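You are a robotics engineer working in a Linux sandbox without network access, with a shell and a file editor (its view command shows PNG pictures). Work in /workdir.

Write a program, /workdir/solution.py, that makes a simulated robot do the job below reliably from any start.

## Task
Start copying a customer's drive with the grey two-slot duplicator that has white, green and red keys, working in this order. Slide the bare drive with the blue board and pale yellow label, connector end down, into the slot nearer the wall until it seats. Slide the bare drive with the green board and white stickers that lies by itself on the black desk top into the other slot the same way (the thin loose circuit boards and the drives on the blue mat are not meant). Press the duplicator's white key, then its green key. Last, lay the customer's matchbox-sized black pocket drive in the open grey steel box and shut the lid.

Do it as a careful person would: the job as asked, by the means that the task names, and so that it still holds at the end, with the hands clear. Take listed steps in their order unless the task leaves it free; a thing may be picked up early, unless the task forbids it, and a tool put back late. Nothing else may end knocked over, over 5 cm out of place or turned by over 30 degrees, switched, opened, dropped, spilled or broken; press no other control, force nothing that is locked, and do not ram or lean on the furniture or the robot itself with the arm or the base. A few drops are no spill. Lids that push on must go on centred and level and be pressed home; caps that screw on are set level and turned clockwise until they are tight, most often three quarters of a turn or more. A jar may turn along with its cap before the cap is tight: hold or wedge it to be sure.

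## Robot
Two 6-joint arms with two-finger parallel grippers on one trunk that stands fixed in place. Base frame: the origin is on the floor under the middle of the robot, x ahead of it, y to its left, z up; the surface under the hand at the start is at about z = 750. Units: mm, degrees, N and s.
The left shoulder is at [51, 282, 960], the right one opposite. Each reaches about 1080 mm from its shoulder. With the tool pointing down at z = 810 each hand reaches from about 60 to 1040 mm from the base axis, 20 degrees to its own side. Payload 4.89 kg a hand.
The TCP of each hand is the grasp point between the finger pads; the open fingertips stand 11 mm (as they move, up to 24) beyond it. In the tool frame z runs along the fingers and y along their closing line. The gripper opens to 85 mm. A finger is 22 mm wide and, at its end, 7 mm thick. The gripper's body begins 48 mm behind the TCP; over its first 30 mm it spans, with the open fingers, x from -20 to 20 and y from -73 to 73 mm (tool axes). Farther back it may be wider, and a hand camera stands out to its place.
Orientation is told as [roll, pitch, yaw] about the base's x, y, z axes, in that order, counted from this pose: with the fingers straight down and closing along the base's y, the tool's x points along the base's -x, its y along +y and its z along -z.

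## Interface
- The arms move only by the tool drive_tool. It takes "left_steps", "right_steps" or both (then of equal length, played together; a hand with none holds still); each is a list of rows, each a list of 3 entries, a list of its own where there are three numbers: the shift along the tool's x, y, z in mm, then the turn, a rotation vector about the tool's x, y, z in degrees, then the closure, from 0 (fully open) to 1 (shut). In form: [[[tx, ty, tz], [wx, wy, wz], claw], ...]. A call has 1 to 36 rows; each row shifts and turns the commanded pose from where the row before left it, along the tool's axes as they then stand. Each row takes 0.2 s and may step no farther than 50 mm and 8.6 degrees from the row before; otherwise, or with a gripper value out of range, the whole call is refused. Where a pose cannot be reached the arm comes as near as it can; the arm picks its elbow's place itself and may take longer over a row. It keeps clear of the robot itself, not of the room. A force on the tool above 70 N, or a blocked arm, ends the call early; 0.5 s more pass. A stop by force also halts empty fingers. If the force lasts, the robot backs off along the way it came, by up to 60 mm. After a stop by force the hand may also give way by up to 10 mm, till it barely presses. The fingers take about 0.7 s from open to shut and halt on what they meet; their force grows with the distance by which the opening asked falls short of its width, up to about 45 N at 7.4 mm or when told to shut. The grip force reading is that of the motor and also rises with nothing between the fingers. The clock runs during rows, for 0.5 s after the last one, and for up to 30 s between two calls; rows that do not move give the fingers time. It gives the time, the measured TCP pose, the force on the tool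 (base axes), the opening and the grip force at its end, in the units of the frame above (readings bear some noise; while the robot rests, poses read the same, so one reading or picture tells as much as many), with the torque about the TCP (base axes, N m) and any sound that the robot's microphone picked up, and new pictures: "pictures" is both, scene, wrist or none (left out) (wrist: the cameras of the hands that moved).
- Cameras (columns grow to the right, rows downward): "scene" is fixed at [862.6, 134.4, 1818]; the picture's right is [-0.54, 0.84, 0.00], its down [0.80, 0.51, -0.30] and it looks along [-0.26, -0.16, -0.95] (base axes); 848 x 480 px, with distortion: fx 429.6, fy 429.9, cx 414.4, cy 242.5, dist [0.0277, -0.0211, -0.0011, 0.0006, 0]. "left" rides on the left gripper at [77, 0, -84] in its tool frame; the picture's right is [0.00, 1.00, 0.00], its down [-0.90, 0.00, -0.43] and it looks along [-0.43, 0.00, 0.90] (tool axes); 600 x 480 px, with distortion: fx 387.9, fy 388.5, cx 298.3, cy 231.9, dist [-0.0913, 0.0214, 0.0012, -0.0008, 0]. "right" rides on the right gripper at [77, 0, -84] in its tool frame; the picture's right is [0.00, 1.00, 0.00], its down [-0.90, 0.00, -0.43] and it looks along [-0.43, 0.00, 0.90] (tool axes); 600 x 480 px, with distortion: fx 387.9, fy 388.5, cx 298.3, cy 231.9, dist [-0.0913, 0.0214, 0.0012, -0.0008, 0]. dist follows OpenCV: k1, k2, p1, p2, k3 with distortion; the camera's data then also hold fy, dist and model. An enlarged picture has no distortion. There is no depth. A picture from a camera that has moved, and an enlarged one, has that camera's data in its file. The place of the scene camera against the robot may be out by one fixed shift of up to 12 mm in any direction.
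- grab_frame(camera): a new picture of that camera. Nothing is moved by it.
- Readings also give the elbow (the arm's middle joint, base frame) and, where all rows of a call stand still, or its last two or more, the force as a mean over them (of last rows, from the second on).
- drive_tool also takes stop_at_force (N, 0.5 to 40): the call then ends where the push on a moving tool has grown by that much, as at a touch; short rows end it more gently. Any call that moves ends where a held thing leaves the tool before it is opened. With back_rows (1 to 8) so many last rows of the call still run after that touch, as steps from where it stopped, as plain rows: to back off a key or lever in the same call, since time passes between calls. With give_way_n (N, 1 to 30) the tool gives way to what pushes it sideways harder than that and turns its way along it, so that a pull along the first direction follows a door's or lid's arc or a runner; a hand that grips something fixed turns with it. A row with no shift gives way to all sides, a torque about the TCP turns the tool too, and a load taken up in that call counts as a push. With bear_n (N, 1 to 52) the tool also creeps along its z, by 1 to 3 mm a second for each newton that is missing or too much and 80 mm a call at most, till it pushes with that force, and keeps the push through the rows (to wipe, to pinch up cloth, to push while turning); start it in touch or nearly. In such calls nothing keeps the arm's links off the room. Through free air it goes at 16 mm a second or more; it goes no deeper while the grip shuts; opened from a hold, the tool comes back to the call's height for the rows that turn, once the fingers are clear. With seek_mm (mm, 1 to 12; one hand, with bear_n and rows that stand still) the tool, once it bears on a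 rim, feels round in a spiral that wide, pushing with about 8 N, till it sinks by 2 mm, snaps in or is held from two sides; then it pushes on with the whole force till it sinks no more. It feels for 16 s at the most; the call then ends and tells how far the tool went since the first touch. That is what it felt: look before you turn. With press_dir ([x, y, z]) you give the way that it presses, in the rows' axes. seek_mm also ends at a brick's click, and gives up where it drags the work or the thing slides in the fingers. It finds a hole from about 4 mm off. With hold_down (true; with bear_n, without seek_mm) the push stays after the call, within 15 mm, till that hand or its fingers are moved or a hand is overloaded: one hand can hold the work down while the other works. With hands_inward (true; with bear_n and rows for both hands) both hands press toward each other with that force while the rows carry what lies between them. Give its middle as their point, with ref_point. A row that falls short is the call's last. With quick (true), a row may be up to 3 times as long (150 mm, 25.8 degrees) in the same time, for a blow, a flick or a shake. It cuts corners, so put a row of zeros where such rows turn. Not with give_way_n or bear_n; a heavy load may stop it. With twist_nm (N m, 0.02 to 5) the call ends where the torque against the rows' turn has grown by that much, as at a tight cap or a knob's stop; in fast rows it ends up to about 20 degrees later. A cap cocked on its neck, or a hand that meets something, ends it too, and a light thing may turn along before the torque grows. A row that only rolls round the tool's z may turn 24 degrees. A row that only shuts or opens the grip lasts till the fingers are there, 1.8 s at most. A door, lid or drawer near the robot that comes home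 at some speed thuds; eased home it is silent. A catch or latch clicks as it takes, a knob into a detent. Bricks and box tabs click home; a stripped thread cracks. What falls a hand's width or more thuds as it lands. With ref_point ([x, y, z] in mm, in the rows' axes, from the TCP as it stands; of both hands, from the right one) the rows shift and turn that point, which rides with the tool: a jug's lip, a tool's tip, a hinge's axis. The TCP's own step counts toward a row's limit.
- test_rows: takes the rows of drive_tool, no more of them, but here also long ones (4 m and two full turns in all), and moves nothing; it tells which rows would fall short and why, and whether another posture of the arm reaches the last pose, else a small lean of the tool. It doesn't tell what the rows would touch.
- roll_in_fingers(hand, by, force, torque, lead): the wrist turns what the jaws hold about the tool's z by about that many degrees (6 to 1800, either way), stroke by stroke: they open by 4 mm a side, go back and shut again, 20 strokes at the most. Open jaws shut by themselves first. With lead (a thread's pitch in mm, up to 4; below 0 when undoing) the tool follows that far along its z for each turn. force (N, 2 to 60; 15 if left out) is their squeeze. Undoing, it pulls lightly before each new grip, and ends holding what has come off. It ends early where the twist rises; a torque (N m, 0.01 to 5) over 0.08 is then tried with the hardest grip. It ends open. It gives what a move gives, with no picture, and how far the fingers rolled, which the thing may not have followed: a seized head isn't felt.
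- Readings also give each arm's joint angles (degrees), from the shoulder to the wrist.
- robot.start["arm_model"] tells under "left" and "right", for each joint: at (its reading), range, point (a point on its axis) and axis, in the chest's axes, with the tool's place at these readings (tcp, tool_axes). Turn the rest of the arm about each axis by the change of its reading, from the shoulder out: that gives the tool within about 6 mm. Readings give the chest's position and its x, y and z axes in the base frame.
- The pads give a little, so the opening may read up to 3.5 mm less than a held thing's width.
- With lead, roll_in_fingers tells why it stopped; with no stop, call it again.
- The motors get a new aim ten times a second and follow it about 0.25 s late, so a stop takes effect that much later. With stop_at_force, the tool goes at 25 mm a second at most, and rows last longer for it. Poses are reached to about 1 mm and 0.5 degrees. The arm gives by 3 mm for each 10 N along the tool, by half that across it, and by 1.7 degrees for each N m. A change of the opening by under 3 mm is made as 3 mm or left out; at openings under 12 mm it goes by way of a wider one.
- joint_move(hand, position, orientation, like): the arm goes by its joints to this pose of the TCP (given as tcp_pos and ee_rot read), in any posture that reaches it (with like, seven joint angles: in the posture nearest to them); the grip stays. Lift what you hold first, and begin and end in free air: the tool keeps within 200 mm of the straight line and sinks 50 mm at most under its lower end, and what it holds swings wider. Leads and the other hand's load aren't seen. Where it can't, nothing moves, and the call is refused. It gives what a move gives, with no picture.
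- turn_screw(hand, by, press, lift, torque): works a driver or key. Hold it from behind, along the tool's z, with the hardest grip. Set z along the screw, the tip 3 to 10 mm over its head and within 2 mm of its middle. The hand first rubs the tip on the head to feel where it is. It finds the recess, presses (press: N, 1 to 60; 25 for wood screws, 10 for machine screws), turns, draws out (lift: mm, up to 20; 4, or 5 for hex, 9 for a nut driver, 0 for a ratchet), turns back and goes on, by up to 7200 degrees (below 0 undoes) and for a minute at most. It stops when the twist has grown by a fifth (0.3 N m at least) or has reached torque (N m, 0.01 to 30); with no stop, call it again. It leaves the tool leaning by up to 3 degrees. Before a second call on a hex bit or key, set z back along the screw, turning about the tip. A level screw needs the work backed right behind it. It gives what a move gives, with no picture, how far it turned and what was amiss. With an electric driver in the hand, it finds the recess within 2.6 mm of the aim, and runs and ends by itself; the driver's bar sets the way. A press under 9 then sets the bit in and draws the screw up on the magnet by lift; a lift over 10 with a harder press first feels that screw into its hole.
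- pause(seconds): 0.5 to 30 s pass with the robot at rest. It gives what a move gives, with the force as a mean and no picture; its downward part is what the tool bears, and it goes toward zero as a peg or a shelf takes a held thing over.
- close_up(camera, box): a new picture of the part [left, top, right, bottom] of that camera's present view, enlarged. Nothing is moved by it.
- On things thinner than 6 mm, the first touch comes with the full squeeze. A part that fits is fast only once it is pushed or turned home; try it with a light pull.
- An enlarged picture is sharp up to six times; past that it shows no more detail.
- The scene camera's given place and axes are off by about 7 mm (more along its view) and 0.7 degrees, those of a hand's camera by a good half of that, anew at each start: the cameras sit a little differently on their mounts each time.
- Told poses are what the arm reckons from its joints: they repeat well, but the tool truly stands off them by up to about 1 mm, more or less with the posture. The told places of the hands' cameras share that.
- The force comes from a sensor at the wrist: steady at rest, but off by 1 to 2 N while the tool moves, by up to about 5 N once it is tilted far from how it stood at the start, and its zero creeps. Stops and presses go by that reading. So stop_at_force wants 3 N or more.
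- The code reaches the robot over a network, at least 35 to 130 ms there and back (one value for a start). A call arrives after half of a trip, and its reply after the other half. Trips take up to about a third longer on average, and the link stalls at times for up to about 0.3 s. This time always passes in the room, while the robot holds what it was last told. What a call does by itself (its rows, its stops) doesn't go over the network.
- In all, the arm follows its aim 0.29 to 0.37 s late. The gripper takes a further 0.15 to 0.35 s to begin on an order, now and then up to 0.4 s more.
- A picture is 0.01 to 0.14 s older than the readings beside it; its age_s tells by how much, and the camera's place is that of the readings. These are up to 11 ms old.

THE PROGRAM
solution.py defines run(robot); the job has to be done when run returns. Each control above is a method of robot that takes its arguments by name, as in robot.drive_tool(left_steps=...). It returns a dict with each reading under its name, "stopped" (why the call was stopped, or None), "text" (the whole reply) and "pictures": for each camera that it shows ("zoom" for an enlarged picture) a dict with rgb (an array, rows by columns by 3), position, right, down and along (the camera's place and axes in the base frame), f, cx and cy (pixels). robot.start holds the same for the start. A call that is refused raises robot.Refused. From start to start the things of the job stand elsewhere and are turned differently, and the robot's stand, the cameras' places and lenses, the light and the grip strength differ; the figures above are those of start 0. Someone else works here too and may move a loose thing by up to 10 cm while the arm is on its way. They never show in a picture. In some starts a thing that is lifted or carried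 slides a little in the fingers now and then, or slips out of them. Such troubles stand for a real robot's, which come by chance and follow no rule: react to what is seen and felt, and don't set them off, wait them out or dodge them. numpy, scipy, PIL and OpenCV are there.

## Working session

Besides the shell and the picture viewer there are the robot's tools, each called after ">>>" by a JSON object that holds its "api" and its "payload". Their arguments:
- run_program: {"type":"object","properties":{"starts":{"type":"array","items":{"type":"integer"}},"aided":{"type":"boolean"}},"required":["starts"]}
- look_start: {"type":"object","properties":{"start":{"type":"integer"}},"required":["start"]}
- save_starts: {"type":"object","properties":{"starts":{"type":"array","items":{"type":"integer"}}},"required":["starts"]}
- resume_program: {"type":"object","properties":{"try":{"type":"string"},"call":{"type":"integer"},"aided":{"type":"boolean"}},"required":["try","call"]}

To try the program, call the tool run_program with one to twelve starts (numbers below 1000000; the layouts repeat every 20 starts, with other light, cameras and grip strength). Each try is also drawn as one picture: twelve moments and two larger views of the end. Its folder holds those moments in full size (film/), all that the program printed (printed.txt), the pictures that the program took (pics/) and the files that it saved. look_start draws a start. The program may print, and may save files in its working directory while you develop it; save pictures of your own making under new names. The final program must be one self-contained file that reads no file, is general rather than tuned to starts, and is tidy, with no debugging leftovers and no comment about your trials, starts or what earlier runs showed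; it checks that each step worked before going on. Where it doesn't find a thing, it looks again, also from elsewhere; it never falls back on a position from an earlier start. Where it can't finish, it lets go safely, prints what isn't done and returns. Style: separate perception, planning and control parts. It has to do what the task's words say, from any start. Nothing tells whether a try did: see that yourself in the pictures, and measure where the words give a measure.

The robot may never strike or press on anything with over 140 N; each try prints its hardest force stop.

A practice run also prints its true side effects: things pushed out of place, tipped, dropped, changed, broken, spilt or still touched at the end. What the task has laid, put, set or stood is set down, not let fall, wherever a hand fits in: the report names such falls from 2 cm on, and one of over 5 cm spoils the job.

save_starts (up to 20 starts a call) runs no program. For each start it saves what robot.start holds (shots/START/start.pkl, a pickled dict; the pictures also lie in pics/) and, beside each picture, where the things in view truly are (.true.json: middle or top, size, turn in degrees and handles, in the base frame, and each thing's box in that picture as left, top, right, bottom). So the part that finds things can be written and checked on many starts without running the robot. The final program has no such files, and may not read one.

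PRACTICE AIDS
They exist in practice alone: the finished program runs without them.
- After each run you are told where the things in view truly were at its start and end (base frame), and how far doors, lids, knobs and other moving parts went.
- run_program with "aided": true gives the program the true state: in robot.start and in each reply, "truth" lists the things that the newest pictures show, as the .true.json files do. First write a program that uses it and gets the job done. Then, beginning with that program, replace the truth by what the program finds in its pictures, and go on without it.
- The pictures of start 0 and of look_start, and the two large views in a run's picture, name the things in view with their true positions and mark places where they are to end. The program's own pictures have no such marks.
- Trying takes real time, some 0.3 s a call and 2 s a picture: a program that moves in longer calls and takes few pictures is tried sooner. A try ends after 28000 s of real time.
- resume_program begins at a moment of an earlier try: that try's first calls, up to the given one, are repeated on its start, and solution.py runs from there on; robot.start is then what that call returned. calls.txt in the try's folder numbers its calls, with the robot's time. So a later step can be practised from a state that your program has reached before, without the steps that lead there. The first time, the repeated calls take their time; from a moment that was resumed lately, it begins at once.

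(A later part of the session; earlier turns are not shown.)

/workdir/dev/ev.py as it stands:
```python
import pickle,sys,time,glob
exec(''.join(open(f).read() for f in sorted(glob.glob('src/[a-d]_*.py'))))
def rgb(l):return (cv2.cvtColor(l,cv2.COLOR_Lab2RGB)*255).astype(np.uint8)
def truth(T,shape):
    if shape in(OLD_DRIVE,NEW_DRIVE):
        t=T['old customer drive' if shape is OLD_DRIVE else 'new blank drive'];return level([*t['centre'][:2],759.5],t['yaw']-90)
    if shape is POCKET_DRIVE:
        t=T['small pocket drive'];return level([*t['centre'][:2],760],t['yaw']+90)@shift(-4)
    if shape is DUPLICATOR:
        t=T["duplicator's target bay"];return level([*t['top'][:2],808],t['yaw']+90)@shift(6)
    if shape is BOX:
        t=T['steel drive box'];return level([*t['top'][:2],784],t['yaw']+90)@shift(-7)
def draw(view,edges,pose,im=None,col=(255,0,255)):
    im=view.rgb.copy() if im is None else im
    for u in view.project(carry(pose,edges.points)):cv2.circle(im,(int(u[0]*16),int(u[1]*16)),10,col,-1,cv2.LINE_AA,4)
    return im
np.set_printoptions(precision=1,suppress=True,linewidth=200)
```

>>> {"api": "resume_program", "payload": {"try": "013_start20", "call": 188, "aided": true}}

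```text
start 20: the program ran to its end; ended at 370 s after 46 calls; force stops 0; side effects: none; picture: runs/014_start20/film.png
truly, at the start (base frame, mm): old customer drive middle [850.0, 50.0, 755.0], turned 90.0 degrees; duplicator's source bay top [1048.0, 50.0, 772.0], turned -90.0 degrees; new blank drive middle [690.0, 90.0, 755.0], turned 90.0 degrees; duplicator's target bay top [1014.0, 50.0, 772.0], turned -90.0 degrees; duplicator power key middle [985.0, 94.0, 809.0], slid to -0.0 (shut 0.0, open 2.0); duplicator clone key middle [985.0, 50.0, 809.0], slid to -0.0 (shut 0.0, open 2.0); small pocket drive middle [854.0, -140.0, 755.0], turned -90.0 degrees; steel drive box top [420.0, -107.0, 753.0], turned 176.0 degrees; steel box lid middle [414.0, -195.0, 854.0], turned to 110.0 degrees (shut 0.0, open 110.0); black rubber bumper middle [620.0, 180.0, 753.0], turned -60.0 degrees; black rubber bumper middle [632.0, 158.0, 753.0], turned 10.0 degrees; free grey cable end middle [677.0, 245.0, 753.0], turned 172.0 degrees; black adapter plug middle [545.0, 244.0, 754.0], turned -160.0 degrees; marker pen middle [525.0, 90.0, 759.0], turned -84.0 degrees; second grey cable end middle [712.0, 245.0, 753.0], turned -170.0 degrees; kitchen scale middle [625.0, -355.0, 759.0], turned -97.0 degrees
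truly, at the end (base frame, mm): old customer drive middle [1047.0, 50.0, 822.0], turned -90.0 degrees; new blank drive middle [1013.0, 49.0, 822.0], turned -90.0 degrees; duplicator power key middle [985.0, 94.0, 809.0], slid to -0.0 (shut 0.0, open 2.0); duplicator clone key middle [985.0, 50.0, 809.0], slid to -0.0 (shut 0.0, open 2.0); small pocket drive middle [420.0, -107.0, 757.0], turned 176.0 degrees; steel drive box top [420.0, -107.0, 753.0], turned 176.0 degrees; steel box lid middle [414.0, -195.0, 854.0], turned to 110.0 degrees (shut 0.0, open 110.0); box lock screw middle [408.0, -208.0, 898.0], turned to -0.0 degrees (shut 0.0, open 90.0); steel drive box middle [420.0, -100.0, 767.0], turned 176.0 degrees; folded blue wiping cloth middle [590.0, -135.0, 753.0], its own corners [[503.0, -71.0, 751.0], [503.0, -78.0, 753.0], [507.0, -76.0, 754.0], [511.0, -73.0, 756.0]], 27% lying open; marker pen middle [525.0, 90.0, 759.0], turned -84.0 degrees; mouse menu button middle [625.0, 422.0, 787.0], slid to -0.0 (shut 0.0, open 1.0); mouse main button middle [624.0, 446.0, 787.0], slid to -0.0 (shut 0.0, open 1.0); keyboard right arrow key middle [564.0, 528.0, 771.0], slid to -0.0 (shut 0.0, open 3.0); black wireless mouse middle [599.0, 432.0, 772.0], turned -86.0 degrees; keyboard down arrow key middle [564.0, 547.0, 771.0], slid to -0.0 (shut 0.0, open 3.0)
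truly, parts that move: duplicator power key slides from 0 (shut) to 2 (open) mm: -0 at the start, -0 to 1.8 on the way, -0 at the end; duplicator clone key slides from 0 (shut) to 2 (open) mm: -0 at the start, -0 to 1.7 on the way, -0 at the end; steel box lid turns from 0 (shut) to 110 (open) degrees: 110 at the start, 110 to 110 on the way, 110 at the end; duplicator erase key slides from 0 (shut) to 2 (open) mm: -0 at the start, -0 to -0 on the way, -0 at the end; bottom left small parts cabinet drawer slides from 0 (shut) to 125 (open) mm: 0 at the start, 0 to 0 on the way, 0 at the end; third left small parts cabinet drawer slides from 0 (shut) to 125 (open) mm: 0 at the start, 0 to 0 on the way, 0 at the end; kitchen scale tare button slides from 0 (shut) to 2 (open) mm: -0 at the start, -0 to -0 on the way, -0 at the end; mouse menu button slides from 0 (shut) to 1 (open) mm: -0 at the start, -0 to -0 on the way, -0 at the end
True
Traceback (most recent call last):
  File "solution.py", line 1129, in run
    try: _run(_Robot(robot))
         ~~~~^^^^^^^^^^^^^^^
  File "solution.py", line 1136, in _run
    job.stow_pocket_drive();job.shut_lid();job.right.park()
                            ~~~~~~~~~~~~^^
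  File "solution.py", line 1019, in shut_lid
    raise Setback("the lid cannot be made out")
<run_path>.Setback: the lid cannot be made out
```

```bash
cd /workdir; grep -v "move<\|open_to\|test" runs/014_start20/log.txt | head -20 | cut -c1-170; python dev/show.py 014 6 8 9 11 12 13;  grep "^#" runs/014_start20/log.txt | tail -3 | cut -c1-120
```

```text
    p2 steel box OK like 0.64 sup 0.85 shown 0.95 moved [-0.7  0.5 -4.8  0.1 -0.1  0.1] err [ 1.5  0.8 -4.8  0.1 -0.1  0.2]
    p2 steel box OK like 0.53 sup 0.67 shown 0.95 moved [ 2.3 -0.7 -4.9  0.   0.   0.2] err [   1.5    0.9   -4.9    0.    -0.  -179.7]
    p6 pocket drive OK like 0.70 sup 0.84 shown 1.00 moved [ 0.2  0.2  0.  -0.   0.   0.1] err [ 0.2 -1.8  0.  -0.   0.   0.1]
    p7 pocket drive OK like 0.74 sup 0.95 shown 1.00 moved [ 0.2 -0.  -0.5 -0.  -0.  -0.4] err [ 0.5 -1.8 -0.5 -0.  -0.  -0.3]
    p8 pocket drive OK like 0.68 sup 0.84 shown 1.00 moved [ 0.5  0.1 -0.5  0.   0.   0.3] err [ 1.  -1.7 -1.   0.   0.  -0. ]
#20 t330 r feel<touch_down<pick n7 [ 851.5 -141.7  779.1] [0.2 0.2 0.1] F [ 0.8 -0.2  0.7] gap 50.0 j6 10.0 
#21 t333 r feel<touch_down<pick n18 [ 851.7 -141.7  771. ] [-0.2 -0.3  0.1] F [-0.1 -0.3  1.6] gap 50.4 j6 10.2 STOP stopped in row 13 (right hand): the force on the tool
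#24 t337 r grip<pick<take_pocket_drive n5 [ 850.6 -141.9  774.8] [0.1 0.2 0.2] F [ 0.2 -0.3  0.8] gap 29.6 j6 10.0 
    p9 steel box OK like 0.65 sup 0.87 shown 0.87 moved [ 0.9 -0.8 -4.2 -0.1 -0.   0.1] err [ 2.5 -0.  -4.2 -0.1 -0.   0.3]
    p10 steel box OK like 0.45 sup 0.79 shown 0.67 moved [ 0.4  0.2  0.2 -0.   0.   0. ] err [ 2.9  0.2 -4.  -0.   0.   0.3]
    p11 steel box OK like 0.47 sup 0.78 shown 0.60 moved [ 0.1  0.2  0.1 -0.   0.1 -0.1] err [ 3.   0.4 -3.9 -0.   0.1  0.3]
#36 t355 r feel<touch_down<stow_pocket_drive n11 [ 420.1 -103.3  791.5] [ -0.2   0.1 -93.9] F [0.3 0.2 0.5] gap 29.6 j6 118.8 
#37 t359 r feel<touch_down<stow_pocket_drive n26 [ 420.5 -103.3  777.6] [ -0.2   0.1 -93.9] F [ 0.5 -0.1  1.6] gap 29.6 j6 118.8 STOP stopped in row 17 (right hand): the 
    p12 steel box OK like 0.58 sup 0.86 shown 0.78 moved [-0.6 -0.3 -0.  -0.  -0.1  0. ] err [ 2.4  0.2 -3.9 -0.  -0.1  0.3]
    p12 pocket drive OK like 0.52 sup 0.65 shown 1.00 moved [ 0.1  0.4 -0.3 -0.   0.  -0.8] err [ 2.1  0.8 -2.3 -0.   0.  -0.2]
PRINT True
    p13 steel box OK like 0.49 sup 0.82 shown 0.96 moved [-0.2  0.5  0.1  0.   0.1  0.2] err [ 2.2  0.6 -3.8  0.   0.1  0.5]
     lid_angle -> None
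Traceback (most recent call last):
  File "solution.py", line 1129, in run
#40 t364 r move<stow_pocket_drive<_run_module_as_main n3 [ 420.3 -102.3  927. ] [  0.2  -0.2 -93.4] F [0.1 0.2 0.1] gap 
#43 t367 r move<rise<see_lid n2 [ 420.  -102.3 1000.1] [  0.2  -0.2 -93.4] F [0.3 0.2 0.5] gap 43.6 j6 118.7 
#45 t369 r move<set_out<see_lid n7 [374.2 -99.6 999.3] [  0.   -5.  -43.8] F [ 0.5 -0.3  0.6] gap 43.6 j6 74.7 
```

View /workdir/pics/a.png

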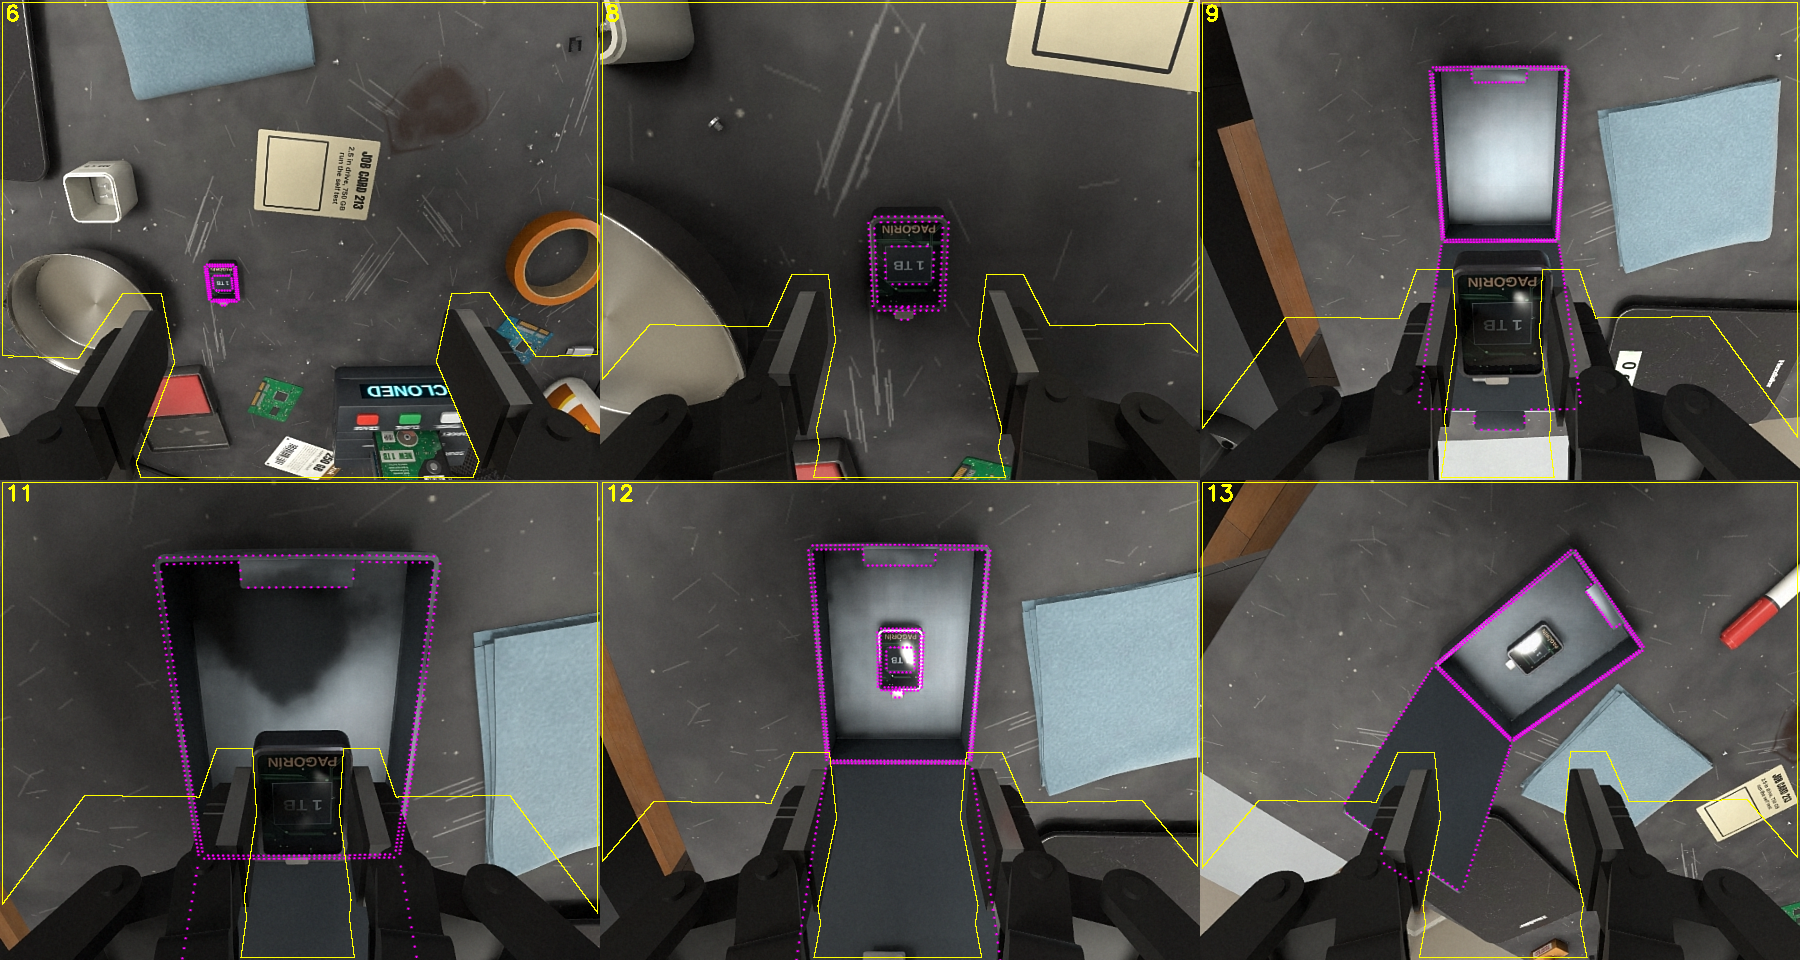

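```bash
cd /workdir && cat build.sh && wc -l src/* && cat src/a_head.py src/b_cam.py src/c_shape.py
```

```text
#!/bin/sh
cd /workdir
cat src/[a-g]_*.py > solution.py
[ "$1" = final ] || cat src/z_dev.py >> solution.py
python -c "exec(open('solution.py').read())" && rm -f log.txt && wc -l solution.py
   64 src/a_head.py
  101 src/b_cam.py
  249 src/c_shape.py
   56 src/d_see.py
  122 src/e_plan.py
  168 src/f_hand.py
  303 src/g_job.py
   68 src/z_dev.py
 1131 total
"""Load and start a drive duplicator, then put a pocket drive away in a steel box.

Lengths are in mm, angles in degrees and forces in N. A pose is a 4x4 matrix in the base frame.
"""
import itertools
from collections import namedtuple

import cv2
import numpy as np
from scipy.optimize import least_squares
from scipy.spatial.transform import Rotation

DESK = 750.0


# ======================================================================================
# Geometry
# ======================================================================================

def shift(x=0.0, y=0.0, z=0.0):
    pose = np.eye(4)
    pose[:3, 3] = x, y, z
    return pose


def turn(x=0.0, y=0.0, z=0.0):
    """The pose turned by this rotation vector."""
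    pose = np.eye(4)
    pose[:3, :3] = Rotation.from_rotvec([x, y, z], degrees=True).as_matrix()
    return pose


def nudge(step):
    """The pose of a step: three shifts, then a rotation vector."""
    return shift(*step[:3]) @ turn(*step[3:])


def step_between(start, end):
    """The step, in the axes of start, that leads from start to end."""
    change = np.linalg.inv(start) @ end
    return np.r_[change[:3, 3], Rotation.from_matrix(change[:3, :3]).as_rotvec(degrees=True)]


def apart(first, second):
    """Distance and angle between two poses."""
    step = step_between(first, second)
    return np.linalg.norm(step[:3]), np.linalg.norm(step[3:])


def carry(pose, points):
    """Points given in the pose's own frame, in the frame that the pose is given in."""
    return np.asarray(points, float) @ pose[:3, :3].T + pose[:3, 3]


def level(position, yaw):
    return shift(*position) @ turn(z=yaw)


def yaw_of(pose):
    return np.degrees(np.arctan2(pose[1, 0], pose[0, 0]))


def unit(vectors):
    return vectors / np.maximum(np.linalg.norm(vectors, axis=-1, keepdims=True), 1e-9)


# ======================================================================================
# Perception
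# ======================================================================================

class View:
    """A picture with its camera. The mount is a step that corrects the camera's told place."""

    def __init__(self, picture, mount=np.zeros(6)):
        self.rgb = picture["rgb"]
        self.lab = cv2.cvtColor(self.rgb.astype(np.float32) / 255, cv2.COLOR_RGB2Lab)
        self.told = shift(*picture["position"])
        axes = np.c_[picture["right"], picture["down"], picture["along"]]
        self.told[:3, :3] = Rotation.from_matrix(axes).as_matrix()
        self.pose = self.told @ nudge(mount)
        self.focal = np.array([picture["f"], picture.get("fy", picture["f"])])
        self.middle = np.array([picture["cx"], picture["cy"]])
        self.distortion = np.array(picture.get("dist", np.zeros(5)), float)
        self.clear = np.zeros(self.rgb.shape[:2], np.uint8)
        self.clear[2:-2, 2:-2] = 1

    def project(self, points):
        """Pixels of points; those behind or far beside the camera come out off the picture."""
        local = (points - self.pose[:3, 3]) @ self.pose[:3, :3]
        depth = np.maximum(local[..., 2], 1e-3)
        x, y = np.clip(local[..., 0] / depth, -1.5, 1.5), np.clip(local[..., 1] / depth, -1.5, 1.5)
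        k1, k2, p1, p2, k3 = self.distortion
        r2 = x * x + y * y
        radial = 1 + r2 * (k1 + r2 * (k2 + r2 * k3))
        bent = np.stack([x * radial + 2 * p1 * x * y + p2 * (r2 + 2 * x * x),
                         y * radial + 2 * p2 * x * y + p1 * (r2 + 2 * y * y)], -1)
        return bent * self.focal + self.middle

    def rays(self, pixels):
        """Unit directions of pixels in the camera's own axes."""
        matrix = np.diag([*self.focal, 1.0])
        matrix[:2, 2] = self.middle
        flat = cv2.undistortPoints(np.float64(pixels).reshape(-1, 1, 2), matrix, self.distortion)
        return unit(np.c_[flat.reshape(-1, 2), np.ones(len(flat))])

    def scale(self, point):
        """Pixels per mm at a point."""
        return self.focal[0] / max((point - self.pose[:3, 3]) @ self.pose[:3, 2], 1.0)

    def hide(self, corners):
        """Leave out of account what lies behind the body with these corners."""
        cv2.fillConvexPoly(self.clear, cv2.convexHull(np.int32(self.project(corners))), 0)

    def shows(self, pixels):
        return cv2.remap(self.clear, pixels.astype(np.float32), None, cv2.INTER_NEAREST) > 0

    def colours(self, pixels):
        """Lab colours at a two-dimensional array of pixels."""
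        return cv2.remap(self.lab, pixels.astype(np.float32), None, cv2.INTER_LINEAR,
                         borderMode=cv2.BORDER_REPLICATE)

    def flatten(self, pose, half, grain):
        """The pose's XY plane as seen from straight above; columns run along X, rows along Y."""
        return self.colours(self.project(carry(pose, lattice(half, grain))))


def lattice(half, grain):
    """The middles of square cells that cover a level rectangle with these half sizes."""
    counts = [2 * int(round(size / grain)) for size in half]
    x, y = np.meshgrid(*[(np.arange(count) - (count - 1) / 2) * grain for count in counts])
    return np.stack([x, y, 0 * x], -1)


def calibrate_mount(views):
    """The mount error of a hand camera that makes its rays to common features meet, or None."""
    sift = cv2.SIFT_create(contrastThreshold=0.015)
    features = [sift.detectAndCompute(cv2.cvtColor(view.rgb, cv2.COLOR_RGB2GRAY), None) for view in views]

    def misses(mount, first, second, rays, others):
        one, two = first.told @ nudge(mount), second.told @ nudge(mount)
        rays, others, base = rays @ one[:3, :3].T, others @ two[:3, :3].T, two[:3, 3] - one[:3, 3]
        across = np.cross(rays, others)
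        sine = np.maximum(np.linalg.norm(across, axis=1), 1e-6)
        reach = np.sum(np.cross(base, others) * across, axis=1) / sine ** 2
        return across @ base / sine, one[2, 3] + reach * rays[:, 2], sine

    pairs = []
    for i, j in itertools.combinations(range(len(views)), 2):
        found = cv2.BFMatcher().knnMatch(features[i][1], features[j][1], k=2)
        found = [best for best, second in found if best.distance < 0.7 * second.distance]
        if len(found) >= 8:
            rays = views[i].rays([features[i][0][match.queryIdx].pt for match in found])
            others = views[j].rays([features[j][0][match.trainIdx].pt for match in found])
            miss, height, sine = misses(np.zeros(6), views[i], views[j], rays, others)
            good = (np.abs(miss) < 20) & (np.abs(height - DESK - 20) < 70) & (sine > 0.1)
            if good.sum() >= 6:
                pairs.append((views[i], views[j], rays[good][:150], others[good][:150]))
    if len(pairs) < 4:
        return None

    def residuals(mount):
        return np.concatenate([misses(mount, *pair)[0] for pair in pairs] + [mount / [3, 3, 3, 0.3, 0.3, 0.3]])

    result = least_squares(residuals, np.zeros(6), loss="soft_l1", f_scale=0.3)
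    return result.x if np.median(np.abs(result.fun)) < 1.0 else None


def to_lab(rgb):
    return cv2.cvtColor(np.float32([[rgb]]) / 255, cv2.COLOR_RGB2Lab)[0, 0]


def oblong(x0, x1, y0, y1, z0=0.0, z1=None):
    """Corners, counterclockwise; the side at x0 lies at height z0, that at x1 at z1."""
    z1 = z0 if z1 is None else z1
    return [(x0, y0, z0), (x1, y0, z1), (x1, y1, z1), (x0, y1, z0)]


def disc(x, y, radius):
    return [(x + radius * np.cos(a), y + radius * np.sin(a), 0.0) for a in np.arange(12) * np.pi / 6]


def outline(*corners):
    return [(x, y, 0.0) for x, y in corners]


def block(x, y, z):
    """The corners of a block with these ranges."""
    return np.array(list(itertools.product(x, y, z)), float)


def edge_samples(corners, closed=True, spacing=2.5):
    """Points along the sides of a polygon, clear of its corners, and the sides' directions."""
    corners = np.array(corners, float)
    points, directions = [], []
    for start, end in list(zip(corners, np.roll(corners, -1, 0)))[:len(corners) - (not closed)]:
        count = max(1, int(np.linalg.norm(end - start) / spacing) - 1)
        points += [start + (end - start) * (i + 1) / (count + 1) for i in range(count)]
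        directions += [unit(end - start)] * count
    return np.array(points), np.array(directions)


# Points on edges, the edges' directions, and the change of colour from an edge's left to its right.
# A change of zero stands for any change.
Edges = namedtuple("Edges", "points directions contrasts")


def plain_edges(corners, closed=False, spacing=4.0):
    points, directions = edge_samples(corners, closed, spacing)
    return Edges(points, directions, np.zeros_like(points))


def moved_edges(pose, edges):
    return Edges(carry(pose, edges.points), edges.directions @ pose[:3, :3].T, edges.contrasts)


def joined_edges(*parts):
    return Edges(*map(np.concatenate, zip(*parts)))


class Shape:
    """The top face of a thing, painted as coloured patches round its middle.

    Patches have sharp edges, smudges (such as lettering) have none. For the search, grain is the size
    of a cell, and shading that is broader than detail is left out.
    """
    FINE = 0.25
    DESK_COLOUR = (75, 75, 77)

    def __init__(self, name, height, half, grain, detail, least_likeness, patches, smudges=(), more_edges=()):
        self.name, self.height, self.half = name, height, np.array(half)
        self.grain, self.detail, self.least_likeness = grain, detail, least_likeness
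        painted = self.paint(patches)
        self.edges = joined_edges(*[self.patch_edges(painted, corners) for _, corners in patches], *more_edges)
        painted = self.paint([*patches, *smudges])
        self.spots = lattice(half, grain)
        self.colours = cv2.resize(painted, self.spots.shape[1::-1], interpolation=cv2.INTER_AREA)

    def paint(self, patches):
        canvas = np.full(lattice(self.half, self.FINE).shape, to_lab(self.DESK_COLOUR), np.float32)
        for colour, corners in patches:
            cv2.fillPoly(canvas, [self.cells(np.array(corners))], to_lab(colour).tolist())
        return canvas

    def cells(self, points):
        return np.int32((points[:, :2] + self.half) / self.FINE)

    def patch_edges(self, painted, corners):
        points, directions = edge_samples(corners)
        rightward = 0.6 * np.cross(directions, [0, 0, 1])
        right, left = (painted[tuple(self.cells(points + side * rightward).T[::-1])] for side in (1, -1))
        change = np.linalg.norm(right - left, axis=1)
        contrasts = unit(right - left) * (change > 10)[:, None]
        return Edges(points[change > 4], directions[change > 4], contrasts[change > 4])

    def pattern(self, lab):
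        """A flattened picture, reduced to what tells this shape from others under any light."""
        smooth = cv2.GaussianBlur(lab, (0, 0), 0.8)
        relief = smooth[..., 0] - cv2.GaussianBlur(smooth[..., 0], (0, 0), self.detail / self.grain)
        knee = 0.6 * self.detail
        return np.dstack([knee * np.tanh(relief / knee), smooth[..., 1], smooth[..., 2]])


BLACK, DARK, WHITE, GOLD = (18, 18, 20), (62, 62, 64), (235, 236, 235), (200, 165, 85)
CONNECTOR = [(DARK, oblong(44.0, 49.8, -27.0, 19.1)),
             (GOLD, oblong(45.6, 49.8, -8.1, 16.1)), (GOLD, oblong(45.6, 49.8, -24.6, -12.0))]
CONNECTOR_PINS = [((150, 185, 185), oblong(39.6, 43.1, -8.1, 16.1)),
                  ((150, 185, 185), oblong(39.6, 43.1, -24.6, -12.0))]

# A drive's frame: on its board's face, X toward the connector.
OLD_DRIVE = Shape("blue drive", 9.5, (54, 40), 2.0, 25, 0.7, [
    ((185, 185, 190), oblong(-49.8, 49.8, -35, 35)),
    ((45, 130, 180), oblong(-16.2, 44.9, -33, 33)),
    *CONNECTOR,
    (DARK, oblong(12.1, 29.9, -6.9, 8.9)), (DARK, oblong(15.9, 26, 13.7, 30.5)),
    (DARK, oblong(-8.1, 1.9, 11.4, 21.1)),
    ((220, 205, 145), outline((-35, 25.6), (-26.4, -28), (-9.6, -25.4), (-18.1, 28.2)))], CONNECTOR_PINS)
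NEW_DRIVE = Shape("green drive", 9.5, (54, 40), 2.0, 25, 0.7, [
    ((60, 61, 62), oblong(-49.8, 49.8, -35, 35)),
    ((65, 155, 95), outline((45.9, -33), (45.9, 33), (-47.4, 33), (-47.4, 1.9), (-31.6, -2), (-17.6, -11.7),
                            (-16.4, -22.2), (-8.4, -27.2), (-6.4, -33))),
    *CONNECTOR,
    (WHITE, oblong(2.2, 21.4, 13.4, 26.6)), (WHITE, oblong(-21, -7.8, -2, 32.2)),
    (WHITE, oblong(-48.9, -34.8, -26.6, -6.5)), (WHITE, oblong(24.4, 29, -22.4, -17.9)),
    ((200, 180, 172), disc(7.7, 0, 11.4)), (WHITE, disc(-25.9, -19, 3.5))], CONNECTOR_PINS)
DRIVE_HALF_LENGTH = 50.0
DRIVE_CORNERS = block((-52, 52), (-37, 37), (-11, 1))

# The pocket drive's frame: on the middle of its body, X toward the plug.
POCKET_DRIVE = Shape("pocket drive", 10.0, (32, 19), 1.0, 8, 0.5, [
    ((115, 114, 115), oblong(-21.4, 21.4, -15, 15)),
    ((25, 28, 28), oblong(-19.2, 19.2, -12.9, 12.9)),
    ((68, 72, 78), oblong(-9, 8.2, -9.2, 9.8)),
    ((160, 155, 148), oblong(21.4, 27.6, -6, 2.6, -2))],
    [((115, 98, 80), oblong(-18, -14.2, -10, 11)), ((140, 144, 148), oblong(-2.2, 2, -6, 6.5)),
     ((50, 70, 58), oblong(-12, -9.5, -12.5, 12.5)), ((42, 60, 50), oblong(10.5, 12.5, -12.5, 8))])

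# The duplicator's frame: on the middle of its top, X from the keys toward the wall.
FAR_SLOT, NEAR_SLOT, SLOT_DEPTH = 28.0, -6.0, 36.0
KEY_X, KEY_TOP, WHITE_KEY, GREEN_KEY, RED_KEY = -35.0, 3.0, 44.0, 0.0, -44.0
LETTERING = (150, 152, 152)
DUPLICATOR = Shape("duplicator", 58.0, (56, 80), 2.0, 25, 0.7, [
    ((60, 63, 67), oblong(-52, 52, -75, 75)),
    *[(BLACK, oblong(x - 6.2, x + 6.2, -36.6, 36.6)) for x in (FAR_SLOT, NEAR_SLOT)],
    *[(colour, oblong(KEY_X - 7, KEY_X + 7, y - 11, y + 11, 0.5, 2.5))
      for colour, y in ((WHITE, WHITE_KEY), ((55, 170, 90), GREEN_KEY), ((230, 65, 50), RED_KEY))]],
    [*[(LETTERING, oblong(-21.5, -16.5, y - 12, y + 12)) for y in (WHITE_KEY, GREEN_KEY, RED_KEY)],
     *[(LETTERING, oblong(x - 2.5, x + 2.5, 39.5, 70.5)) for x in (FAR_SLOT, NEAR_SLOT)],
     ((110, 112, 114), oblong(9.5, 13.5, -45, 45)), ((115, 125, 135), oblong(40.5, 46.5, -20, 20))])

# The box's frame: in the middle of its rim, X toward the hinge. The lid's frame: on the hinge, X toward the tab.
LID_LENGTH, TAB_REACH, LID_OPEN = 140.0, 152.0, 110.0
LID_EDGES = plain_edges([(0, 50, 0), (LID_LENGTH, 50, 0), (LID_LENGTH, 15, 0), (TAB_REACH, 15, 0),
                         (TAB_REACH, -15, 0), (LID_LENGTH, -15, 0), (LID_LENGTH, -50, 0), (0, -50, 0)])


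def lid_pose(angle):
    """The lid's frame in the box's."""
    return shift(LID_LENGTH / 2, 0, 1) @ turn(z=180) @ turn(y=-angle)


BOX = Shape("steel box", 34.0, (76, 56), 1.5, 4, 0.45, [
    ((140, 145, 152), oblong(-70, 70, -50, 50)), ((60, 64, 70), oblong(-67.8, 67.8, -47.8, 47.8)),
    ((140, 145, 152), oblong(-68, -59, -20, 20, -2))], more_edges=[moved_edges(lid_pose(LID_OPEN), LID_EDGES)])


def edge_responses(view, edges, pose, reach):
    """Edge strength across each edge in view, pixel by pixel up to reach on either side."""
    points = carry(pose, edges.points)
    pixels = view.project(points)
    along = unit(view.project(carry(pose, edges.points + edges.directions)) - pixels)
    across = np.c_[-along[:, 1], along[:, 0]]
    shown = view.shows(pixels[:, None])[:, 0]
    places = pixels[:, None] + np.arange(-reach - 1, reach + 2)[None, :, None] * across[:, None]
    spread = max(1.0, 0.7 * view.scale(pose[:3, 3]))
    profile = np.mean([view.colours(places + side * spread * along[:, None]) for side in (-1, 0, 1)], axis=0)
    change = profile[:, 2:] - profile[:, :-2]
    strength = np.where(edges.contrasts.any(axis=1)[:, None], np.einsum("ijk,ik->ij", change, edges.contrasts),
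                        np.linalg.norm(change * [1, 0.5, 0.5], axis=2))
    return shown, pixels, across, strength


def edge_offsets(view, edges, pose, reach):
    """For each edge point the most likely edge within reach: its offset in pixels and a weight from 0 to 1."""
    shown, pixels, across, strength = edge_responses(view, edges, pose, reach + 1)
    before, middle, after = strength[:, :-2], strength[:, 1:-1], strength[:, 2:]
    offsets = np.arange(-reach, reach + 1)
    peaks = np.where((middle >= before) & (middle >= after), np.maximum(middle, 0), 0)
    best = np.argmax(np.sqrt(peaks) * np.exp(-0.5 * (offsets / reach) ** 2), axis=1)
    before, middle, after, peak = (values[np.arange(len(best)), best] for values in (before, middle, after, peaks))
    fraction = np.clip(0.5 * (after - before) / np.maximum(2 * middle - before - after, 1e-3), -0.5, 0.5)
    return shown, pixels, across, offsets[best] + fraction, shown * np.clip((peak - 1.5) / 3, 0, 1)


# A fitted pose, the share of the edges in view that were found there, and the share that was in view.
Fit = namedtuple("Fit", "pose support shown")
ON_DESK, FROM_AFAR = (20, 20, 2, 0.3, 0.3, 10), (20, 20, 10, 0.5, 0.5, 10)


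def fit(view, edges, guess, freedom, reach):
    """Draw a model onto the picture's edges. Freedom tells how far each part of a step may stray."""
    pose, scale = guess, view.scale(guess[:3, 3])
    tolerance = max(0.8, 0.5 * scale)
    for shrink in (1, 1, 0.7, 0.5, 0.35, 0.25):
        span = int(np.ceil(max(2 * tolerance, reach * shrink * scale)))
        shown, pixels, across, offsets, weights = edge_offsets(view, edges, pose, span)
        slopes = np.stack([np.sum((view.project(carry(pose @ nudge(0.1 * axis), edges.points)) - pixels) * across, 1)
                           for axis in np.eye(6)], 1) / 0.1
        stiffness = np.diag((3 * tolerance / np.asarray(freedom, float)) ** 2)
        strayed, step = step_between(guess, pose), np.zeros(6)
        for softness in (span / 2, span / 3, span / 4, span / 4):
            robust = weights / (1 + ((offsets - slopes @ step) / softness) ** 2) ** 2
            step = np.linalg.solve(slopes.T * robust @ slopes + stiffness,
                                   slopes.T * robust @ offsets - stiffness @ strayed)
        pose = pose @ nudge(step)
    found = weights * (np.abs(offsets - slopes @ step) < tolerance)
    return Fit(pose, found.sum() / max(shown.sum(), 1), shown.mean())


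def likeness(view, shape, pose):
    """How well the picture's pattern at this pose agrees with the shape's, from -1 to 1."""
    pixels = view.project(carry(pose, shape.spots))
    shown = view.shows(pixels)
    if shown.mean() < 0.15:
        return 0.0
    seen, meant = (shape.pattern(lab)[shown] for lab in (view.colours(pixels), shape.colours))
    return float(unit((seen - seen.mean(0)).ravel()) @ unit((meant - meant.mean(0)).ravel()))


def search(view, shape, middle, radius, count=6):
    """Level poses within radius of the middle where the picture looks most like the shape, best first."""
    plane = shift(middle[0], middle[1], DESK + shape.height)
    half = radius + np.linalg.norm(shape.half)
    flat = view.flatten(plane, (half, half), shape.grain / 2)
    size = len(flat) // 2
    flat = shape.pattern(cv2.resize(flat, (size, size), interpolation=cv2.INTER_AREA))
    template = shape.pattern(shape.colours)
    hits = []
    for yaw in np.linspace(0, 360, int(2.2 * np.linalg.norm(shape.half) / shape.grain), endpoint=False):
        turned = cv2.warpAffine(flat, cv2.getRotationMatrix2D(((size - 1) / 2,) * 2, yaw, 1), (size, size))
        scores = np.nan_to_num(cv2.matchTemplate(turned, template, cv2.TM_CCOEFF_NORMED), posinf=0)
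        peaks = (scores == cv2.dilate(scores, np.ones((9, 9)))) & (scores > 0.15) & (scores < 0.99)
        for row, column in np.argwhere(peaks):
            place = (np.array([column, row]) - (np.array(scores.shape[::-1]) - 1) / 2) * shape.grain
            if np.hypot(*place) < radius:
                hits.append((scores[row, column], yaw, place))
    poses = []
    for _, yaw, place in sorted(hits, key=lambda hit: -hit[0]):
        pose = plane @ turn(z=yaw) @ shift(*place)
        known = any(np.all(np.less(apart(pose, other), (12, 25))) for other in poses)
        if not known and view.shows(view.project(pose[None, None, :3, 3])).all():
            poses.append(pose)
        if len(poses) == count:
            break
    return poses
```

```bash
cd /workdir && cat src/d_see.py src/e_plan.py
```

```text
def lies_on_bare_desk(view, shape, pose):
    """Whether the ground round the shape is colourless, as the desk is and the blue mat is not."""
    ring, _ = edge_samples(oblong(*(np.outer(shape.half + 12, [-1, 1]).ravel()), -shape.height))
    colours = view.colours(view.project(carry(pose, ring))[None])[0]
    return np.median(np.hypot(colours[:, 1], colours[:, 2])) < 20


def confirm(view, shape, guess, freedom=ON_DESK, expected=False):
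    """The shape's pose close to the guess, with a score; the pose is None if the shape is not there.

    Less proof is asked where the shape is expected, since such views are close, slanted and partly hidden.
    """
    rough = fit(view, shape.edges, guess, freedom, reach=5.0)
    result = fit(view, shape.edges, rough.pose, freedom, reach=2.0)
    alike = likeness(view, shape, result.pose)
    sure = alike > shape.least_likeness * (0.7 if expected else 1) and result.support > 0.45 and result.shown > 0.25
    return (result.pose if sure else None), alike * result.support * result.shown


def locate(view, shape, middle, radius, freedom=ON_DESK):
    """The pose of the shape where it lies on the desk within radius of the middle, or None."""
    found = [confirm(view, shape, guess, freedom) for guess in search(view, shape, middle, radius)]
    found = [(score, pose) for pose, score in found if pose is not None and lies_on_bare_desk(view, shape, pose)]
    if not found:
        return None
    pose = max(found, key=lambda entry: entry[0])[1]
    return level([*pose[:2, 3], DESK + shape.height], yaw_of(pose))


def locate_drive_near(view, shape, guesses):
    """The pose of a drive that is held or stands in a slot, starting from the most fitting guess, or None."""
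    guess = max(guesses, key=lambda pose: likeness(view, shape, pose))
    return confirm(view, shape, guess, (6, 4, 5, 1.5, 6, 1.5), expected=True)[0]


def lid_angle(view, box):
    """How far the lid stands open, or None if it cannot be made out."""
    def strength(angle):
        shown, _, _, responses = edge_responses(view, LID_EDGES, box @ lid_pose(angle), 2)
        return np.sum(shown * np.minimum(responses.max(axis=1), 8))

    angle = max(np.arange(0, 125, 0.5), key=strength)
    result = fit(view, LID_EDGES, box @ lid_pose(angle), [2, 2, 2, 0.5, 1, 0.5], reach=2.0)
    return angle if result.support > 0.5 and result.shown > 0.5 else None


def display_letters(view, duplicator):
    """How many letters and digits glow on the duplicator's display."""
    panel = duplicator @ shift(-52, 0, -20) @ turn(y=-90) @ turn(z=90)
    lab = view.flatten(panel, (50, 10), 0.25)
    glow = lab[..., 0] - lab[..., 1]
    lit = np.uint8(glow > max(45, 0.75 * np.percentile(glow, 98)))
    _, _, stats, _ = cv2.connectedComponentsWithStats(lit, connectivity=4)
    return int(np.sum(stats[1:, cv2.CC_STAT_HEIGHT] > 14))


# ======================================================================================
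# Planning
# ======================================================================================

FULL_GAP, FINGER_HALF_WIDTH = 85.3, 11.0
CAMERA_PLACE, CAMERA_AXIS = np.array([77.0, 0.0, -84.0]), np.array([-0.43, 0.0, 0.903])
TRAVEL_HEIGHT = 1000.0
POINTING_DOWN = turn(y=180)
DRIVE_WIDTH, DRIVE_OPEN_GAP, DRIVE_TILT, DRIVE_GRIP_X = 70.0, 81.0, 35.0, -10.0
POCKET_WIDTH, POCKET_OPEN_GAP = 30.0, 50.0
LID_GAP, LID_OVERLAP = 30.0, 11.0

# Places on the desk (x, and y toward the hand's own side) with the yaw, tilt and roll to view them with.
CALIBRATION_LOOKS = ((600, 130, 0, 0, 0), (770, -20, 0, 0, 0), (820, 40, 0, 22, 0), (680, 0, -55, -12, 0),
                     (660, 100, 15, 22, 180), (790, 30, 15, 45, 180))


def tool_axes(yaw=0.0, tilt=0.0, roll=0.0):
    """Fingers that lean by tilt from straight down toward yaw. At roll 0 the camera trails, at 180 it leads."""
    return turn(z=yaw) @ turn(y=-tilt) @ POINTING_DOWN @ turn(z=roll)


def fingertip(gap):
    """How far the fingertips stand beyond the TCP; they move on an arc as they close."""
    return np.sqrt(57.15 ** 2 - (gap / 2 - 4.9) ** 2) - 32.0


def finger_bodies(gap):
    """Corners of the two fingers and their links, in the tool's frame."""
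    for side in (-1, 1):
        yield block((-13, 13), side * (gap / 2 + np.array([0, 11])), (-30, fingertip(gap) + 2))
        yield block((-21, 21), side * (gap / 2 + np.array([0, 35])), (-50, fingertip(gap) - 33))


def corner_on(point, tilt, gap, roll=0.0):
    """The tool pose that sets the lowest edge of the leaning fingertips on the origin of the level pose point."""
    return point @ tool_axes(0, tilt) @ shift(-FINGER_HALF_WIDTH * np.sign(tilt), 0, -fingertip(gap)) @ turn(z=roll)


def viewpoint(target, axes, distance):
    """The tool pose from which the camera looks at the target over this distance."""
    return shift(*target) @ axes @ shift(*-(CAMERA_PLACE + distance * CAMERA_AXIS))


def overlook(target, axes):
    """The tool pose at travel height from which the camera looks at the target."""
    below = viewpoint(target, axes, 0)[2, 3]
    return viewpoint(target, axes, (below - TRAVEL_HEIGHT) / (axes[2, :3] @ CAMERA_AXIS))


def raised(pose, height):
    return shift(z=height) @ pose


def at_height(pose, height):
    return raised(pose, height - pose[2, 3])


def line(start, end, stride, angle, long_way=False):
    """Poses along the straight line to the end. The tool's axis swings over directly; it rolls either way round."""
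    change = np.linalg.inv(start) @ end
    normal = np.cross([0, 0, 1], change[:3, 2])
    swing = unit(normal) * np.degrees(np.arctan2(np.linalg.norm(normal), change[2, 2]))
    roll = yaw_of(turn(*-swing) @ change)
    roll -= long_way * np.copysign(360, roll)
    count = max(np.linalg.norm(change[:3, 3]) / stride, np.linalg.norm([*swing, roll]) / angle, 1)
    return [start @ shift(*part * change[:3, 3]) @ turn(*part * swing) @ turn(z=part * roll)
            for part in np.linspace(0, 1, int(np.ceil(count)) + 1)[1:]]


def course(start, goals, stride, angle, long_way=False):
    """The start and the poses that lead through the goals; only the first leg may roll the long way round."""
    poses = [start]
    for leg, goal in enumerate(goals):
        poses += line(poses[-1], goal, stride, angle, long_way and leg == 0)
    return poses


def drive_grasp(drive, tilt, gap):
    """Fingertips on the desk on both sides of the drive, leaning toward its connector, the camera on top."""
    return corner_on(drive @ shift(DRIVE_GRIP_X, 0, -OLD_DRIVE.height), tilt, gap, roll=180)


def pocket_grasp(pocket, roll, gap):
    return corner_on(pocket @ shift(z=-POCKET_DRIVE.height), 0, gap, roll)


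def drive_in_slot(duplicator, slot, height):
    """The pose of a drive in line with a slot, board to the front, its connector at this height over the top."""
    return duplicator @ shift(slot - OLD_DRIVE.height / 2, 0, height + DRIVE_HALF_LENGTH) @ turn(y=90) @ turn(x=180)


def slipped_poses(drive):
    """Poses to which a held drive may have slid or pivoted between the finger pads."""
    pivot = shift(DRIVE_GRIP_X, 0, -OLD_DRIVE.height / 2)
    return [drive @ pivot @ turn(y=angle) @ np.linalg.inv(pivot) @ shift(along, 0, across)
            for angle in range(-24, 25, 6) for along in range(-16, 17, 4) for across in (-4, 0, 4)]


def key_touch(duplicator, key):
    return corner_on(duplicator @ shift(KEY_X, key, KEY_TOP), 48, 0)


def lid_cage(box, angle, lean, roll):
    """The tool pose with the lid's tab loosely between the fingers while the lid stands at this angle.

    The rear finger pushes the lid over; from there on the lid rests on the front finger. The hand
    leans toward the box's front as the lid comes down, by lean in the end.
    """
    tilt = np.interp(angle, [0, 30, 80, LID_OPEN], [lean, lean, 8, -10])
    aside = np.interp(angle, [60, 100], [LID_GAP / 2 - 1, 0])
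    tab = (lid_pose(angle) @ shift(TAB_REACH))[:3, 3]
    return box @ shift(*tab) @ tool_axes(0, tilt) @ shift(-aside, 0, LID_OVERLAP - fingertip(LID_GAP)) @ turn(z=roll)


def lid_stroke(box, angle, lean, roll):
    """Tool poses from above the open lid, along its arc until it is shut, and out from under the tab."""
    arc = [lid_cage(box, part, lean, roll) for part in np.linspace(angle, 0, 12)]
    free = shift(*-8 * box[:3, 0]) @ arc[-1]
    return [arc[0] @ shift(z=-60), *arc, free, free @ shift(z=-50)]
```

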